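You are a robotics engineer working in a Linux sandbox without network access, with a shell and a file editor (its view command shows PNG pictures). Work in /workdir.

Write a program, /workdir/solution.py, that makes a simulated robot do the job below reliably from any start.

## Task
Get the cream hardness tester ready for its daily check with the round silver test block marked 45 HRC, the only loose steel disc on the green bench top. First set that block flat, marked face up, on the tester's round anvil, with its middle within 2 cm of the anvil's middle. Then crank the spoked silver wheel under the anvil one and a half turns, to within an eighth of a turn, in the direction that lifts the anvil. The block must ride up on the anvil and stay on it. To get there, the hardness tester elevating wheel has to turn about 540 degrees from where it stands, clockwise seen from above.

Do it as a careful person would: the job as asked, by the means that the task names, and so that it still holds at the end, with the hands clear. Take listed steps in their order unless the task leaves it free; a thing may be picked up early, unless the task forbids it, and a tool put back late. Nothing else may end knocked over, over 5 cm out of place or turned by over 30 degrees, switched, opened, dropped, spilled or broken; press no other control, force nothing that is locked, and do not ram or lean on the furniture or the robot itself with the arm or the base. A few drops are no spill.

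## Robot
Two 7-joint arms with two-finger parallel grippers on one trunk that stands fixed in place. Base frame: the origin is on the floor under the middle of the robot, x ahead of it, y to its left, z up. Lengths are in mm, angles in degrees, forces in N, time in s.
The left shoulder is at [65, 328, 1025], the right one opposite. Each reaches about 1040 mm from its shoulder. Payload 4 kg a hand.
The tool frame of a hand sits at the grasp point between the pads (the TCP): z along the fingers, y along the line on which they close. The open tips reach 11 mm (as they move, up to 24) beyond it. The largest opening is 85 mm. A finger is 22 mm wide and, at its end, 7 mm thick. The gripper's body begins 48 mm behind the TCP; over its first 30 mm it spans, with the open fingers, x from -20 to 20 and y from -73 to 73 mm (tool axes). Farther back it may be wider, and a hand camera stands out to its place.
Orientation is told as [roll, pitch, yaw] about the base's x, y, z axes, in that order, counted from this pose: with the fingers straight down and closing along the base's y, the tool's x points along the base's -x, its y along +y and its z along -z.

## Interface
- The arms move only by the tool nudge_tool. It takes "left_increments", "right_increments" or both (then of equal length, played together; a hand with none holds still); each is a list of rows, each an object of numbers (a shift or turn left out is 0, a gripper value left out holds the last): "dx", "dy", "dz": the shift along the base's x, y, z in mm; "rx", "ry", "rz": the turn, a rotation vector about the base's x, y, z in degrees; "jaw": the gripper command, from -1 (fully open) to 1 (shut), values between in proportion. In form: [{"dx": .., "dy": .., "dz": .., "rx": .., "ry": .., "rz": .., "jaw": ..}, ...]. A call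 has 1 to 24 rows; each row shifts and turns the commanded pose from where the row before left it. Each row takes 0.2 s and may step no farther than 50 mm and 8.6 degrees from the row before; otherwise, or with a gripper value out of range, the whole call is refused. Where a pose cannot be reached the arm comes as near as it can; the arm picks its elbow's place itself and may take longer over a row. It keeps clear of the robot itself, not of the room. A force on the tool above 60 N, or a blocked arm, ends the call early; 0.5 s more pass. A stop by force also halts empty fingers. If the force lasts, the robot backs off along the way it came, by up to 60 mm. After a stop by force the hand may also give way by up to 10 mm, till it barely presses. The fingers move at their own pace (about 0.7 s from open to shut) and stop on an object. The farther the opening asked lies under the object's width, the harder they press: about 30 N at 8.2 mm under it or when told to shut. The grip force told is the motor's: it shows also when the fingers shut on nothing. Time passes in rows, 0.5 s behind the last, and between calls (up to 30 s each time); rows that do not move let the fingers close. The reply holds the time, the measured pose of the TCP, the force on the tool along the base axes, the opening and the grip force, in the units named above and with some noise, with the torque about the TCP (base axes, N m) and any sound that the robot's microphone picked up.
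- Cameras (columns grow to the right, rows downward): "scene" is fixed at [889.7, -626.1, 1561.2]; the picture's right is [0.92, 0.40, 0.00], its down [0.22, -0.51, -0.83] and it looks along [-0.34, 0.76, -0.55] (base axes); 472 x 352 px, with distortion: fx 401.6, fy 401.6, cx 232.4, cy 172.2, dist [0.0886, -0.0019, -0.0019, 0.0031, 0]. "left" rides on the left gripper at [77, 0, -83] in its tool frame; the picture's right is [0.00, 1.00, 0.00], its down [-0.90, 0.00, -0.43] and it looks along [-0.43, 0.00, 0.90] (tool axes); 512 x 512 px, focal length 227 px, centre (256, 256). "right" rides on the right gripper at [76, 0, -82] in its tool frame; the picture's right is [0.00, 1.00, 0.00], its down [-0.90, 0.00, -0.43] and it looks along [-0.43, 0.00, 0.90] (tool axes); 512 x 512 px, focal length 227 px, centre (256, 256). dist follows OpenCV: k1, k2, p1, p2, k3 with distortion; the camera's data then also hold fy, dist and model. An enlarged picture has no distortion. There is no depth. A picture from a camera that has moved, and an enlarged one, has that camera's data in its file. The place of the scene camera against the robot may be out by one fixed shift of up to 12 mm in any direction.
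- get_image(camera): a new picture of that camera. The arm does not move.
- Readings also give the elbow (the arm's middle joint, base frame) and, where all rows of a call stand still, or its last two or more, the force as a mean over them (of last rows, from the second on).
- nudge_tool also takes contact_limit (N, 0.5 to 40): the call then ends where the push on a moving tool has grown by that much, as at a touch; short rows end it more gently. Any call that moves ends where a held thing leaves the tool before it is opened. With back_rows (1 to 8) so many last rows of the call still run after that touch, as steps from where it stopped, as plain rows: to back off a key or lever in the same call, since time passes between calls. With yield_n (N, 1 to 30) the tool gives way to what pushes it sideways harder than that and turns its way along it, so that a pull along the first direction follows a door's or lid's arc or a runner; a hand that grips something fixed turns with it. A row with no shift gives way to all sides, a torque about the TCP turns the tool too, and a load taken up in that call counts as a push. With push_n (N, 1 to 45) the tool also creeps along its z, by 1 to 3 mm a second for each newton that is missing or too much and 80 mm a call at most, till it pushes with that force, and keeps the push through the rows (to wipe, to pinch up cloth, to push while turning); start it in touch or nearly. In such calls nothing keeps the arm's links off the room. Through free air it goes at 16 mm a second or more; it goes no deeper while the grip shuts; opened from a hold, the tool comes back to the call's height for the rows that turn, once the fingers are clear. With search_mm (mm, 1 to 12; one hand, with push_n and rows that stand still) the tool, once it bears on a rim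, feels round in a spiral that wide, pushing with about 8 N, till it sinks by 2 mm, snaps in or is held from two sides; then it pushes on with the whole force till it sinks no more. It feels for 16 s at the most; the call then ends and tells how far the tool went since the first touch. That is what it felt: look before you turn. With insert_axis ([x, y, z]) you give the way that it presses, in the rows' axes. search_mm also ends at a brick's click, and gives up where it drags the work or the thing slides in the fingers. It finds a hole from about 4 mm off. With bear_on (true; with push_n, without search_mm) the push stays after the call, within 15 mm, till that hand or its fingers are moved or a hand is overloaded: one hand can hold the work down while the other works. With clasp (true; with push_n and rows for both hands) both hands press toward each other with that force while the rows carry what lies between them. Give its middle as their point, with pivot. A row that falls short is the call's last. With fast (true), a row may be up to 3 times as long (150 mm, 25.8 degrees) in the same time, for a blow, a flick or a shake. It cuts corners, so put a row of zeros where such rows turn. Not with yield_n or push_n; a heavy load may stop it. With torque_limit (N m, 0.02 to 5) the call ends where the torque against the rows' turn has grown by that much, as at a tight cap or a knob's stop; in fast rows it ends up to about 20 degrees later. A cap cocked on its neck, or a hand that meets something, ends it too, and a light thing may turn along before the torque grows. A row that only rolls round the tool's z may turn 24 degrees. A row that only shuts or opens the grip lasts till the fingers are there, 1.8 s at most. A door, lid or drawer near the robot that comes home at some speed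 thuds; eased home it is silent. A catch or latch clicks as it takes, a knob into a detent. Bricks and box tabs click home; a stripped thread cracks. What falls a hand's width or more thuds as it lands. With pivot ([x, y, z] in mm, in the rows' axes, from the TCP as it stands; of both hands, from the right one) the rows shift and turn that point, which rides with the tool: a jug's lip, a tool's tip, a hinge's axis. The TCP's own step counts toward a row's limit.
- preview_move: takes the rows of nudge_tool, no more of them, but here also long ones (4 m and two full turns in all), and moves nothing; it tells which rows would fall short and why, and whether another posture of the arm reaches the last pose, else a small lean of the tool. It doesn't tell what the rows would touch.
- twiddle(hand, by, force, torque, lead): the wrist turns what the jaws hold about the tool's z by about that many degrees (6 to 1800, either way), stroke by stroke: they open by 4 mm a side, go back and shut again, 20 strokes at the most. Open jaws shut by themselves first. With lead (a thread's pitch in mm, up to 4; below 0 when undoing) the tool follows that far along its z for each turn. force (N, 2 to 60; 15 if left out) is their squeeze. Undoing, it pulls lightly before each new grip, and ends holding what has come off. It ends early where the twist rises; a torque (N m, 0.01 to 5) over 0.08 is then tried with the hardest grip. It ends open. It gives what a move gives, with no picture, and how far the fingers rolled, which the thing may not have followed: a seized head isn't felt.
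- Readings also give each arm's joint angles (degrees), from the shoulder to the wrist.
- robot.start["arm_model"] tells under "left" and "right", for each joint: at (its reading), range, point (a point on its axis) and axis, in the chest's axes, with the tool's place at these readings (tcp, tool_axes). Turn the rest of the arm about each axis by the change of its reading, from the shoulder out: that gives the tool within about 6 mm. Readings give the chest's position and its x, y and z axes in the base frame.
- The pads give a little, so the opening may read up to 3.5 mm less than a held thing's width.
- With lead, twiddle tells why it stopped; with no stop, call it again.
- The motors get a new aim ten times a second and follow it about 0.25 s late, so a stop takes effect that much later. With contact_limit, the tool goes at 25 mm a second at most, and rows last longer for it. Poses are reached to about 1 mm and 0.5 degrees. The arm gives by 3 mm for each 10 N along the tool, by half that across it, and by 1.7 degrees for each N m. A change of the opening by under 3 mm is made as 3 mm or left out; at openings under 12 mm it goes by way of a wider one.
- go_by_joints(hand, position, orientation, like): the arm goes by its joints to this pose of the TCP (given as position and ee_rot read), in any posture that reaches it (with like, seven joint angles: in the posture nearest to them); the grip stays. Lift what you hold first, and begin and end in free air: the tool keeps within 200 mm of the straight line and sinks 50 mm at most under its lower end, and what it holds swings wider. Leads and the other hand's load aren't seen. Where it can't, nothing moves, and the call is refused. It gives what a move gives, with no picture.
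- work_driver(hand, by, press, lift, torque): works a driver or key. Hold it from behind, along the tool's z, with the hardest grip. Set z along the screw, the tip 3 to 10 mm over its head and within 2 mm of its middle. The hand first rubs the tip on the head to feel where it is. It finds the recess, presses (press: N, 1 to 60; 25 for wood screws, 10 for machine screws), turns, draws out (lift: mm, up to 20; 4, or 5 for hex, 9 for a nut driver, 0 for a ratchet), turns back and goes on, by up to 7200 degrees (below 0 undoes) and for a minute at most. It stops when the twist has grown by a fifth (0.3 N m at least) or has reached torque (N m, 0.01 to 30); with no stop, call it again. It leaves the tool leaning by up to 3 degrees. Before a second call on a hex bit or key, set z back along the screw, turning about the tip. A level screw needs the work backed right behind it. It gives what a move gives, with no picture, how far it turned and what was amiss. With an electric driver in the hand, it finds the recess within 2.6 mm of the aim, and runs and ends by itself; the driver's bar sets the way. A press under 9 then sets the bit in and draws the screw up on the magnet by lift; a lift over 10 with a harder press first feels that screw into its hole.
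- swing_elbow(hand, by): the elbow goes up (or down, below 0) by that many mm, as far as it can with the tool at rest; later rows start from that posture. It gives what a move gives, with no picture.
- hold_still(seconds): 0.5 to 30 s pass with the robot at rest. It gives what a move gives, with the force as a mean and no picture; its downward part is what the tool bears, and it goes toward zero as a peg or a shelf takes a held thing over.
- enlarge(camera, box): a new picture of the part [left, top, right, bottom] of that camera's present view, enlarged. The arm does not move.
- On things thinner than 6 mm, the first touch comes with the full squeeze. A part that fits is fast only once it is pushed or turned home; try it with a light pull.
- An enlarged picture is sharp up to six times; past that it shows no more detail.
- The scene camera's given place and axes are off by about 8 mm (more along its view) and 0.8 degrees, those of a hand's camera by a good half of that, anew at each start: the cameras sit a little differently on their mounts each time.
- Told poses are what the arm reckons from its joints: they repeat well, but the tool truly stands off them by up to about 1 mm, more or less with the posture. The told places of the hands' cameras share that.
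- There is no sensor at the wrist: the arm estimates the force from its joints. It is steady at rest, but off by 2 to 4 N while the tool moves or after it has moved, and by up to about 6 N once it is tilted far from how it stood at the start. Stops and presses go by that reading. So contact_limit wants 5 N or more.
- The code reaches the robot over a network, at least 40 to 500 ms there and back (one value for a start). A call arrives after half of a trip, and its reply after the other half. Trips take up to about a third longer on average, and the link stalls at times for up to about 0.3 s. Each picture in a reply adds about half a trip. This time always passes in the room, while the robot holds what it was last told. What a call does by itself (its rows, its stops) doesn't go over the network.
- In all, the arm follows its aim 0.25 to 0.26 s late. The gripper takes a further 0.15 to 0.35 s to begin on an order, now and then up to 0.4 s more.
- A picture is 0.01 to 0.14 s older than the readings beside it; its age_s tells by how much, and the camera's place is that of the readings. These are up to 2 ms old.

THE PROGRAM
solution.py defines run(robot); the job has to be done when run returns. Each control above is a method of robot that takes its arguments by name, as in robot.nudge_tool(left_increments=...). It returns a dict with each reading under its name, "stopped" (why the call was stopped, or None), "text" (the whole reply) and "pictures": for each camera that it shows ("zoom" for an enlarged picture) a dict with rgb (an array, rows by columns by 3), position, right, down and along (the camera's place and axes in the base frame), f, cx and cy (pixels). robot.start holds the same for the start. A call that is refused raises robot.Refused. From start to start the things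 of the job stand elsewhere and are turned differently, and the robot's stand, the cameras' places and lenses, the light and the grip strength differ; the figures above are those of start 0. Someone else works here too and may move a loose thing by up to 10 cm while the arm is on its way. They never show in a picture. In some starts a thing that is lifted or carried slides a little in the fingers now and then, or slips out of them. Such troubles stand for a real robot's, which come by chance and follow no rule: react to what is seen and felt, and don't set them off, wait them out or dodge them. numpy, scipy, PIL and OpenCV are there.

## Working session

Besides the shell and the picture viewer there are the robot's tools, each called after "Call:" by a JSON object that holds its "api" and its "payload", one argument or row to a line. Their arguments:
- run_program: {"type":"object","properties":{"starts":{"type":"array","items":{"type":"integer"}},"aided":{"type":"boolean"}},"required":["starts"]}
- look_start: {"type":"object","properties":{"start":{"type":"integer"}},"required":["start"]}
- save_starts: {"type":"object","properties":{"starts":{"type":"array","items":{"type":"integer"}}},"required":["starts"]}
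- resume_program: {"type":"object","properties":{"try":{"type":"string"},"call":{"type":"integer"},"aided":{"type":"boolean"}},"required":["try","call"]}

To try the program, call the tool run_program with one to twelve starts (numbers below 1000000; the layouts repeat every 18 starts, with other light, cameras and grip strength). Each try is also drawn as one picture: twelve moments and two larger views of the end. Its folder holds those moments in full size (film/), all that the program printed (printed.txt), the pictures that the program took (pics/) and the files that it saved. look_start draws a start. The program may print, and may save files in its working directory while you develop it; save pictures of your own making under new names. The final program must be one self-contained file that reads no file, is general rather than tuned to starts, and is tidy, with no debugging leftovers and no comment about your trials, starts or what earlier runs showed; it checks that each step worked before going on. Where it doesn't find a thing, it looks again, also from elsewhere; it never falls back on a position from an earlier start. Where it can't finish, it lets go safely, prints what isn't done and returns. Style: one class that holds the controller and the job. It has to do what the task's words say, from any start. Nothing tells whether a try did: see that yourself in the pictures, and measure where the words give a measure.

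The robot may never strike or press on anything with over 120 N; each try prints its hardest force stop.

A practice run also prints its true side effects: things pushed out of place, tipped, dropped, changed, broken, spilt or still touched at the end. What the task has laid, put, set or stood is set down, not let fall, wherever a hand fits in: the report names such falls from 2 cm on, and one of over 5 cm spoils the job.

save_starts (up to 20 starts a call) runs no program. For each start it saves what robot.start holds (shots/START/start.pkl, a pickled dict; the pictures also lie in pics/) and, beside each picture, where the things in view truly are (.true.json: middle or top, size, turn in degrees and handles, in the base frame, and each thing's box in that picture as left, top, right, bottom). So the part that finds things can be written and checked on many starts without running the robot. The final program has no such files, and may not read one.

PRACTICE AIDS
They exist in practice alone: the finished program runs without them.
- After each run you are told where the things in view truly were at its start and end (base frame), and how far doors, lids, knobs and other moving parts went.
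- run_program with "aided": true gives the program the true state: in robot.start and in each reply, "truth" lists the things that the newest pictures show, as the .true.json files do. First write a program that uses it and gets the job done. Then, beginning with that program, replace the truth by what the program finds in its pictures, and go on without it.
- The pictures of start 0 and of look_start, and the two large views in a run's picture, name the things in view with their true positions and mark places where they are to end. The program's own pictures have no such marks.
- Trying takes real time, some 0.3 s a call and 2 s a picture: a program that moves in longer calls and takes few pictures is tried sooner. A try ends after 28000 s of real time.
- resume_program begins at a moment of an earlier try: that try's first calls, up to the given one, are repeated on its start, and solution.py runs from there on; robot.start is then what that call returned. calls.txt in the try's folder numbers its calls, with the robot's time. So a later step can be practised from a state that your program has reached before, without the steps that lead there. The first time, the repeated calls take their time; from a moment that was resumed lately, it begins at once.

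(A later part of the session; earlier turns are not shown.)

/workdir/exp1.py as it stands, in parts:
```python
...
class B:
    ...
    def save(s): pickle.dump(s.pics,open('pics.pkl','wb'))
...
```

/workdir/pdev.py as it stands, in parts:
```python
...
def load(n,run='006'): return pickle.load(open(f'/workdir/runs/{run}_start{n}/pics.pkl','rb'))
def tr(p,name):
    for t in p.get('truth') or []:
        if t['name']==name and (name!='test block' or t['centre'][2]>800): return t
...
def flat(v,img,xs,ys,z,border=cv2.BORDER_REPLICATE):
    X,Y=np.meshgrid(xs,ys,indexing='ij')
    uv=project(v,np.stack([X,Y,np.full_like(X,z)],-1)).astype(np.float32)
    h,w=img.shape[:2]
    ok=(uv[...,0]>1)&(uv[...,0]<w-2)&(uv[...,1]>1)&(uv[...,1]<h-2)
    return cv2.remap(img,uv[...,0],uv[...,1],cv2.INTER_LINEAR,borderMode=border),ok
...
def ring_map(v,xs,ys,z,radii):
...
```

View /workdir/view/m.png

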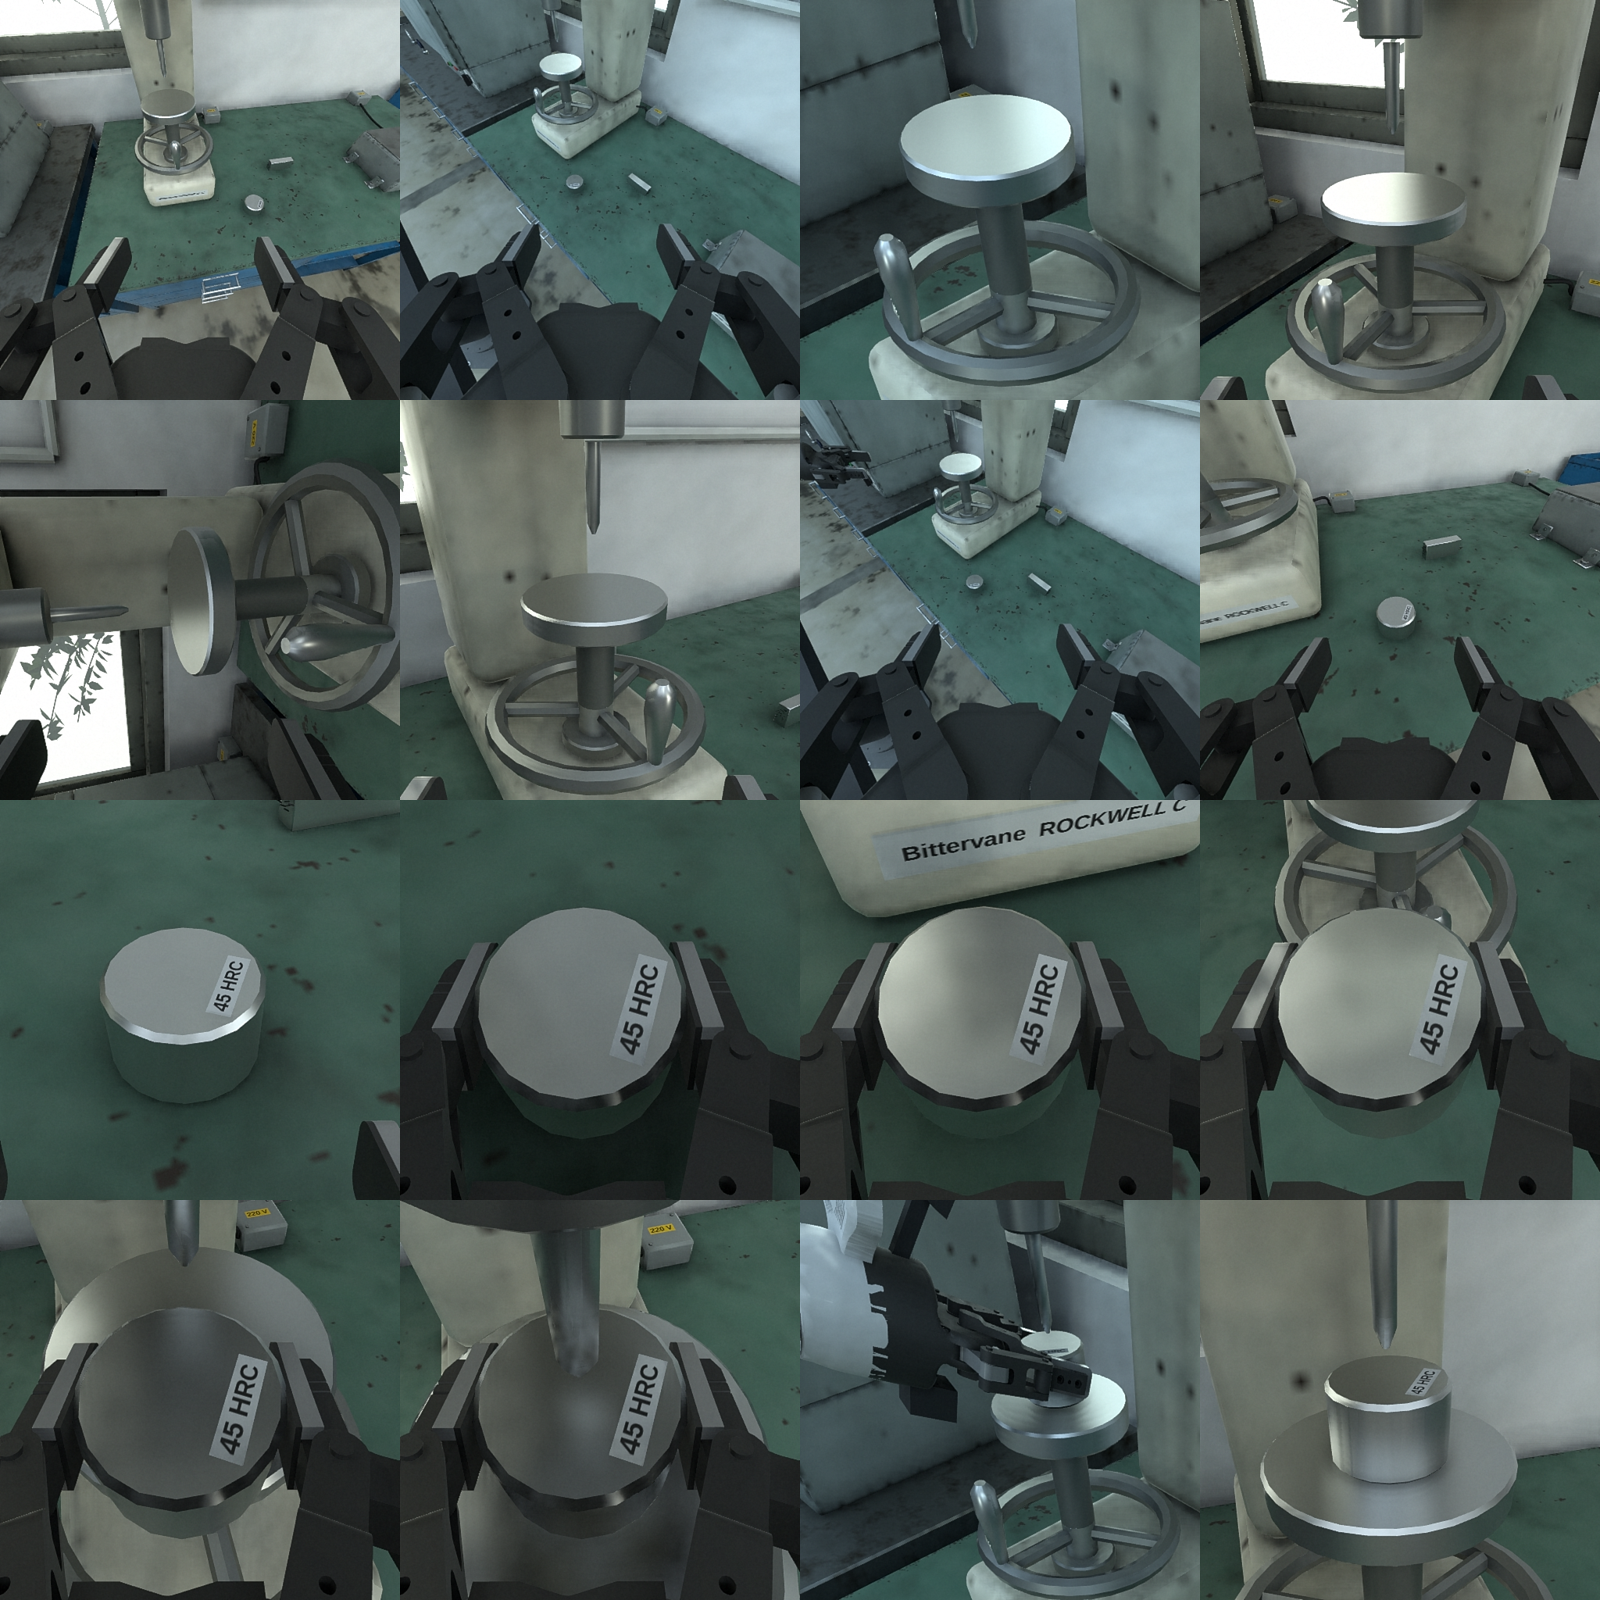

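```bash
cd /workdir && head -c 1800 runs/006_start0/printed.txt; echo; ls runs/006_start0 runs/006_start0/pics | head -60; cat runs/006_start0/pics/*_zoom.json | head -c 900; python3 - <<'E'
import pickle
P=pickle.load(open('/workdir/runs/005_start12/pics.pkl','rb'))
print([(p['cam'],p.get('tag')) for p in P])
for p in P[-3:]:
    for t in p['truth'] or []:
        if 'wheel' in t['name']: print(t)
E
```

```text
like [127.5 -76.6  21.7  83.2  77.4 102.8  -2.9]
7.4 right [560.5, -380.1, 1240.6] [0.1, 55.2, -134.6] F [-1.8, 1.3, 0.9] T [-0.25, -0.27, -0.28] gap 85.1 0.0 J [101.4, -57.7, 57.9, 83.9, 37.5, 68.0, 19.6] E [138.0, -674.1, 1254.1]
like [ 40.2  -6.4  -5.  112.6  59.8  34.9 -74.6]
19.5 left [499.5, 99.9, 1199.6] [-0.7, 60.0, 169.6] F [-0.2, 3.2, -1.4] T [-0.21, -0.17, -0.38] gap 85.1 0.1 J [42.1, -6.3, -3.7, 112.6, 60.5, 35.6, -75.2] E [29.0, 365.0, 1443.1]
23.3 left [663.8, 24.6, 1130.8] [3.6, 81.9, -146.6] F [-2.5, -1.0, -5.5] T [0.5, -0.65, 0.12] gap 85.1 0.0 J [50.4, 44.5, -5.7, 74.5, 89.2, 83.1, -118.7] E [251.9, 106.1, 1325.0]
27.2 left [710.3, 149.3, 1169.2] [-75.1, -0.2, 89.8] F [-1.1, 1.1, -2.3] T [0.11, -0.48, -0.11] gap 85.1 0.1 J [30.9, 18.4, 5.0, 105.5, 122.0, 29.3, -44.2] E [177.0, 265.9, 1423.8]
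31.0 left [664.0, 276.3, 1130.1] [0.5, 82.0, 150.3] F [-1.2, 0.9, 0.1] T [-0.01, -0.16, -0.13] gap 85.1 0.0 J [-65.3, 61.5, -91.4, 117.6, 162.7, 19.8, -102.4] E [202.0, 668.1, 1230.9]
find 31.0 [739.0, -117.0, 868.0] -43.0 0 tcp [664.0, 276.3, 1130.1] 85.1 [-1.2, 0.9, 0.1] [0.5, 82.0, 150.3]
pre 35.5 [739.0, -117.0, 868.0] -43.0 0 tcp [635.1, -82.7, 971.9] 85.1 [-1.5, 0.7, -1.2] [-0.1, 68.0, 161.4]
near 38.0 [739.0, -117.0, 868.0] -43.0 0 tcp [667.7, -93.1, 892.1] 85.1 [0.2, 0.9, -2.2] [-0.1, 68.0, 161.4]
held 42.6 [739.0, -117.0, 868.0] -42.0 0 tcp [738.6, -117.8, 871.8] 54.3 [1.0, 1.8, -1.9] [-0.1, 68.0, 161.9]
low 48.6 [697.0, 199.0, 899.0] -39.0 0 tcp [696.2, 198.1, 902.3] 54.3 [-0.3, -0.2, -9.5] [0.4, 68.0, 165.3]
high 53.3 [697.0, 201.0, 1147.0] -39.0 0 tcp [696.6, 199.7, 1150.7] 54.3 [0.8, -0.1, -8.1] [0.1, 68.0, 165.2]
edge 56.9 [836.0, 163.0, 1142.0] -39.0 0 tcp [836.2, 161.1, 1145.9] 54.3 [-1.9, 0.7, -9.7] [0.3, 68.0, 165.3]
STOPPED stopped in row 18 (lef
runs/006_start0:
calls.txt
film
film.png
pics
pics.pkl
printed.txt
solution.py

runs/006_start0/pics:
000_left.json
000_left.png
000_right.json
000_right.png
000_scene.json
000_scene.png
005_left.json
005_left.png
006_right.json
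006_right.png
007_zoom.json
007_zoom.png
009_zoom.json
009_zoom.png
012_zoom.json
012_zoom.png
014_zoom.json
014_zoom.png
015_right.json
015_right.png
018_left.json
018_left.png
020_zoom.json
020_zoom.png
024_zoom.json
024_zoom.png
028_zoom.json
028_zoom.png
030_zoom.json
030_zoom.png
033_zoom.json
033_zoom.png
038_zoom.json
038_zoom.png
039_zoom.json
039_zoom.png
046_zoom.json
046_zoom.png
{"position": [543.6, -396.5, 1349.4], "right": [0.7101, -0.7041, 0.0038], "down": [-0.6097, -0.6175, -0.497], "along": [0.3523, 0.3506, -0.8677], "f": 954.5, "cx": 503.6, "cy": 938.0, "age_s": 0.032}{"position": [602.0, -8.9, 1218.7], "right": [0.4965, -0.868, 0.0088], "down": [-0.4746, -0.2799, -0.8345], "along": [0.7269, 0.4102, -0.5509], "f": 501.9, "cx": 258.2, "cy": 375.2, "age_s": 0.022}{"position": [630.3, 73.8, 1191.2], "right": [-0.2548, 0.003, -0.967], "down": [-0.4128, 0.904, 0.1116], "along": [0.8745, 0.4276, -0.2291], "f": 410.0, "cx": 220.8, "cy": 322.7, "age_s": 0.054}{"position": [602.8, 313.0, 1218.0], "right": [-0.5024, -0.8646, -0.0005], "down": [-0.4758, 0.2769, -0.8349], "along": [0.722, -0.4191, -0.5505], "f": 501.9, "cx": 256.0, "cy": 375.2, "age_s": 0.046}{"position": [622.7, -77.1, 995.3], "right": [-0.3175, -0.9483, -0.002], "down": [-0.6975, 0.235, -0.677], "al[('left', 'survey'), ('right', 'survey'), ('left', 'pre'), ('left', 'at'), ('left', 'held'), ('left', 'lifted'), ('left', 'high'), ('left', 'edge'), ('right', ''), ('left', 'in'), ('right', ''), ('left', 'placed'), ('left', 'wheel'), ('right', ''), ('right', ''), ('left', 'wheel'), ('right', ''), ('left', 'wheel'), ('right', '')]
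{'name': 'hardness tester elevating wheel', 'centre': [882.0, 155.0, 991.0], 'handles': [[912.0, 242.0, 1042.0]], 'moves': 'turns', 'axis': [0.0, 0.0, -1.0], 'pivot': [880.0, 150.0, 950.0], 'now': 109.1, 'shut_open': [0.0, 720.0]}
{'name': 'hardness tester elevating wheel', 'centre': [882.0, 155.0, 991.0], 'handles': [[912.0, 242.0, 1042.0]], 'moves': 'turns', 'axis': [0.0, 0.0, -1.0], 'pivot': [880.0, 150.0, 950.0], 'now': 109.1, 'shut_open': [0.0, 720.0]}
{'name': 'hardness tester elevating wheel', 'centre': [885.0, 151.0, 991.0], 'handles': [[975.0, 174.0, 1042.0]], 'moves': 'turns', 'axis': [0.0, 0.0, -1.0], 'pivot': [880.0, 150.0, 950.0], 'now': 165.5, 'shut_open': [0.0, 720.0]}
```

```bash
cd /workdir && tail -n 12 runs/006_start1/printed.txt | cut -c1-220; ls runs/008_start3; grep -h LOST runs/00[678]*/printed.txt | cut -c1-150
```

```text
pre 61.4 [722.0, 84.0, 868.0] -141.0 0 tcp [612.5, 93.9, 972.0] 85.0 [2.5, 1.0, 3.0] [0.0, 68.3, 174.6]
near 63.2 [722.0, 84.0, 868.0] -141.0 0 tcp [646.8, 90.0, 891.4] 85.0 [1.1, 1.0, 3.0] [0.0, 68.2, 174.7]
held 67.6 [722.0, 85.0, 868.0] -141.0 0 tcp [722.7, 84.6, 873.8] 55.3 [2.8, 1.3, 4.7] [-0.5, 68.0, 174.3]
low 71.3 [695.0, 199.0, 897.0] -150.0 0 tcp [695.9, 198.7, 902.1] 55.3 [2.5, 0.6, -2.5] [0.5, 67.8, 165.2]
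high 75.1 [696.0, 199.0, 1147.0] -150.0 0 tcp [696.1, 198.3, 1152.4] 55.3 [2.4, 2.3, -4.1] [-0.2, 68.2, 164.6]
edge 78.6 [836.0, 162.0, 1137.0] -150.0 0 tcp [836.9, 161.4, 1142.5] 55.3 [2.2, 1.4, -3.8] [0.2, 67.9, 165.5]
STOPPED stopped in row 15 (left hand): the force on the tool changed by as much as was asked; the commanded pose now lies on the row's line, as far along as the tool got
82.8 left [836.6, 162.3, 1133.9] [-0.3, 67.9, 165.0] F [1.7, 0.3, 0.0] T [-0.21, 0.86, 0.07] gap 55.3 39.3 J [-0.5, 33.5, -18.4, 82.4, -56.5, -5.0, 65.8] E [289.9, 338.1, 1377.0]
in 86.5 [879.0, 150.0, 1132.0] -150.0 0 tcp [879.8, 149.3, 1137.9] 55.3 [1.9, 2.3, -5.1] [-0.3, 68.1, 164.9]
STOPPED stopped in row 11 (left hand): the force on the tool changed by as much as was asked; the commanded pose now lies on the row's line, as far along as the tool got
90.2 left [879.6, 150.2, 1133.8] [-0.4, 68.0, 164.8] F [3.6, 0.7, 0.4] T [-0.28, 1.32, -0.03] gap 55.3 39.7 J [10.5, 37.7, -0.9, 72.5, -59.7, 3.7, 61.7] E [314.0, 288.0, 1358.0]
placed 95.8 [879.0, 151.0, 1128.0] -150.0 0 tcp [696.1, 198.4, 1131.2] 85.0 [3.1, 1.1, 2.8] [0.6, 68.1, 165.4]
calls.txt
film
film.png
log.txt
pics
printed.txt
solution.py
LOST 40.7 [745.0, -67.0, 868.0] -144.0 0 tcp [722.9, -8.0, 902.6] 7.3 [3.1, 0.6, 2.3] [0.0, 68.3, 166.0]
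LOST 57.7 [722.0, 84.0, 868.0] -141.0 0 tcp [707.8, 139.0, 902.7] 0.0 [3.7, 1.2, 1.6] [-0.3, 68.0, 165.0]
LOST 35.4 [745.0, -117.0, 868.0] 138.0 0 tcp [744.9, -117.8, 905.4] 0.0 [3.0, 2.6, 1.0] [-0.3, 68.7, 161.4]
LOST 48.4 [708.0, 123.0, 868.0] 140.0 0 tcp [700.4, 175.1, 902.2] 0.0 [2.5, 3.3, 2.0] [1.2, 68.3, 165.5]
LOST 59.8 [698.0, 184.0, 868.0] 136.0 0 tcp [696.9, 198.5, 904.5] 44.4 [2.9, 3.0, 2.5] [-0.4, 68.4, 164.9]
LOST 70.8 [685.0, 185.0, 868.0] 156.0 0 tcp [697.8, 198.4, 904.7] 44.9 [2.6, 2.8, 1.6] [0.1, 68.5, 165.6]
LOST 43.6 [744.0, -122.0, 868.0] 43.0 0 tcp [730.8, -88.1, 904.8] 0.0 [3.3, -1.8, 1.9] [0.2, 68.2, 161.2]
LOST 56.5 [744.0, -122.0, 868.0] 41.0 0 tcp [744.0, -121.0, 903.7] 45.1 [3.2, -0.6, 5.2] [0.0, 67.9, 161.2]
LOST 71.1 [723.0, -124.0, 868.0] 33.0 0 tcp [723.1, -122.1, 904.7] 0.0 [1.3, -1.0, 2.3] [0.2, 68.2, 160.9]
LOST 87.0 [725.0, -80.0, 868.0] 34.0 0 tcp [710.5, -15.4, 903.4] 0.0 [1.2, -3.2, 0.5] [-0.5, 68.1, 162.3]
LOST 39.8 [733.0, -196.0, 868.0] 150.0 0 tcp [731.9, -203.6, 905.1] 0.0 [-0.1, -2.5, 0.4] [-0.5, 68.1, 156.1]
LOST 52.3 [724.0, -169.0, 868.0] 160.0 0 tcp [724.5, -113.8, 902.9] 0.0 [0.2, -2.0, 0.5] [0.7, 68.0, 159.5]
LOST 65.4 [723.0, -133.0, 868.0] 159.0 0 tcp [716.2, -90.3, 905.0] 0.0 [1.8, -2.3, -1.9] [1.3, 68.3, 160.6]
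LOST 46.0 [693.0, 135.0, 868.0] -139.0 0 tcp [696.3, 149.9, 905.2] 0.0 [2.4, -3.7, 2.0] [-0.6, 68.0, 164.7]
LOST 64.7 [696.0, 150.0, 868.0] -144.0 0 tcp [696.7, 150.4, 1152.7] 29.3 [1.4, -2.3, -0.5] [-0.6, 68.3, 164.5]
LOST 81.9 [694.0, 150.0, 868.0] -163.0 0 tcp [696.6, 149.7, 1067.6] 2.0 [0.3, -3.0, 1.5] [0.3, 67.9, 165.6]
```

```bash
cd /workdir && cat > pblock.py <<'E'
from pdev import *
import glob
from PIL import Image
for n in range(0,18,3):
    S=pickle.load(open(f'shots/{n}/start.pkl','rb'))
    print(n,[(c,p['f'],p['cx'],p['cy'],'dist' in p) for c,p in S['pictures'].items()],S['left_position'],S['right_position'],S['chest position'])
def green(v):
    l=cv2.GaussianBlur(np.log(v['rgb'].astype(np.float32)+4),(0,0),1.0); return l[...,1]-l[...,0]
ims=[]
for n in range(12):
    P=load(n); A=np.array(tr(P[0],'hardness tester anvil')['top'])
    xs=A[0]+np.arange(-420,250,2.); ys=A[1]+np.arange(-650,350,2.)
    out=[]
    for v in P:
        if v['tag'] not in('survey','lost','pre'): continue
        t=tr(v,'test block')
        if t is None: out.append('none'); continue
        K=np.array(t['centre'])
        m=ring_map(v,xs,ys,885,[27])
        g,ok=flat(v,green(v),xs,ys,885)
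        g0=np.percentile(g[ok&(xs[:,None]>A[0]-300)],75)
        if v['tag']=='survey': ims.append(cv2.resize(np.clip(g/g0*180,0,255).astype(np.uint8)*ok,(300,200))[::-1,::-1])
        i,j=np.unravel_index(m.argmax(),m.shape); m2=m.copy(); m2[max(0,i-20):i+20,max(0,j-20):j+20]=0
        out.append('%s/%s %s %.2f/%.2f g0 %.2f in %.2f'%(v['cam'][0],v['tag'][0],np.array([xs[i],ys[j]])-K[:2],m.max(),m2.max(),g0,g[i-6:i+6,j-6:j+6].mean()))
    print(n,*out[:4],sep=' | ')
Image.fromarray(np.vstack([np.hstack(ims[i:i+4]) for i in range(0,24,4)])).save('view/m.png')
E
python3 pblock.py
```

```text
0 [('scene', 401.6, 232.4, 172.2, True), ('right', 227.4, 256.0, 256.0, False), ('left', 227.4, 256.0, 256.0, False)] [311.2, 210.5, 1269.7] [348.5, -141.5, 1269.8] [0.1, -0.2, 1024.7]
3 [('scene', 415.2, 232.4, 172.2, True), ('right', 227.4, 256.0, 256.0, False), ('left', 227.4, 256.0, 256.0, False)] [317.0, 202.6, 1270.4] [361.0, -106.3, 1269.7] [0.1, -0.1, 1024.9]
6 [('scene', 404.8, 232.4, 172.2, True), ('right', 227.4, 256.0, 256.0, False), ('left', 227.4, 256.0, 256.0, False)] [323.7, 191.2, 1269.9] [339.0, -162.6, 1270.0] [0.0, 0.1, 1025.0]
9 [('scene', 395.6, 232.4, 172.2, True), ('right', 227.4, 256.0, 256.0, False), ('left', 227.4, 256.0, 256.0, False)] [325.3, 189.8, 1270.0] [362.6, -101.5, 1269.8] [-0.0, -0.1, 1024.7]
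12 [('scene', 473.4, 232.4, 172.2, True), ('right', 227.4, 256.0, 256.0, False), ('left', 227.4, 256.0, 256.0, False)] [334.5, 172.6, 1270.2] [364.4, -93.1, 1268.8] [0.1, 0.1, 1024.6]
15 [('scene', 473.4, 232.4, 172.2, True), ('right', 227.4, 256.0, 256.0, False), ('left', 227.4, 256.0, 256.0, False)] [330.4, 180.5, 1270.0] [361.6, -103.5, 1269.5] [-0.1, -0.0, 1024.8]
0 | l/s [-3. -7.] 0.93/0.45 g0 0.26 in -0.01 | r/s [ 5. -9.] 0.93/0.46 g0 0.27 in 0.01 | l/p [-1. -7.] 0.89/0.36 g0 0.24 in -0.01
1 | l/s [ 4. -1.] 0.89/0.42 g0 0.27 in 0.00 | r/s [6. 1.] 0.85/0.47 g0 0.30 in 0.03 | l/p [ 2. -1.] 0.82/0.33 g0 0.25 in 0.00 | r/l [ 7. -1.] 0.84/0.47 g0 0.30 in 0.03
2 | l/s [-3.  6.] 0.92/0.46 g0 0.33 in 0.08 | r/s [-1.  0.] 0.92/0.47 g0 0.43 in 0.16 | l/p [-5.  8.] 0.90/0.42 g0 0.32 in 0.08
3 | l/s [ 6. -4.] 0.91/0.45 g0 0.27 in 0.02 | r/s [ 8. -2.] 0.88/0.43 g0 0.32 in 0.06 | l/p [ 6. -4.] 0.86/0.33 g0 0.26 in 0.02 | r/l [-159.  509.] 0.42/0.41 g0 0.32 in 0.18
4 | l/s [-11.  -6.] 0.90/0.46 g0 0.21 in -0.04 | r/s [  3. -12.] 0.87/0.49 g0 0.25 in -0.01 | l/p [-11.  -6.] 0.91/0.40 g0 0.20 in -0.04 | r/l [  4. -14.] 0.74/0.49 g0 0.25 in -0.01
5 | l/s [2. 7.] 0.93/0.44 g0 0.26 in -0.01 | r/s [-6.  5.] 0.92/0.50 g0 0.23 in -0.03 | l/p [ 4. -1.] 0.91/0.35 g0 0.24 in -0.01 | r/l [379. 562.] 0.52/0.47 g0 0.23 in 0.05
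6 | l/s [-7.  5.] 0.94/0.44 g0 0.20 in -0.06 | r/s [-3. -9.] 0.90/0.45 g0 0.26 in 0.01 | l/p [-3.  3.] 0.91/0.34 g0 0.18 in -0.05
7 | l/s [-5.  3.] 0.92/0.42 g0 0.24 in -0.01 | r/s [3. 5.] 0.86/0.49 g0 0.26 in 0.00 | l/p [-3.  3.] 0.88/0.39 g0 0.22 in -0.01
8 | l/s [-13.  -2.] 0.92/0.41 g0 0.24 in -0.01 | r/s [-1. -2.] 0.81/0.51 g0 0.24 in -0.01 | l/p [-11.  -2.] 0.92/0.42 g0 0.23 in -0.01 | r/l [ 3. 17.] 0.54/0.49 g0 0.24 in 0.01
9 | l/s [ 0. 10.] 0.90/0.45 g0 0.30 in 0.04 | r/s [ 2. -6.] 0.90/0.44 g0 0.33 in 0.04 | l/p [4. 4.] 0.91/0.36 g0 0.29 in 0.04
10 | l/s [-4. -4.] 0.91/0.43 g0 0.25 in -0.01 | r/s [2. 2.] 0.84/0.49 g0 0.26 in 0.00 | l/p [-2.  0.] 0.84/0.33 g0 0.23 in -0.01
11 | l/s [10. -2.] 0.88/0.40 g0 0.32 in 0.06 | r/s [ 0. -6.] 0.94/0.57 g0 0.32 in 0.05 | l/p [12.  0.] 0.82/0.33 g0 0.32 in 0.06
```

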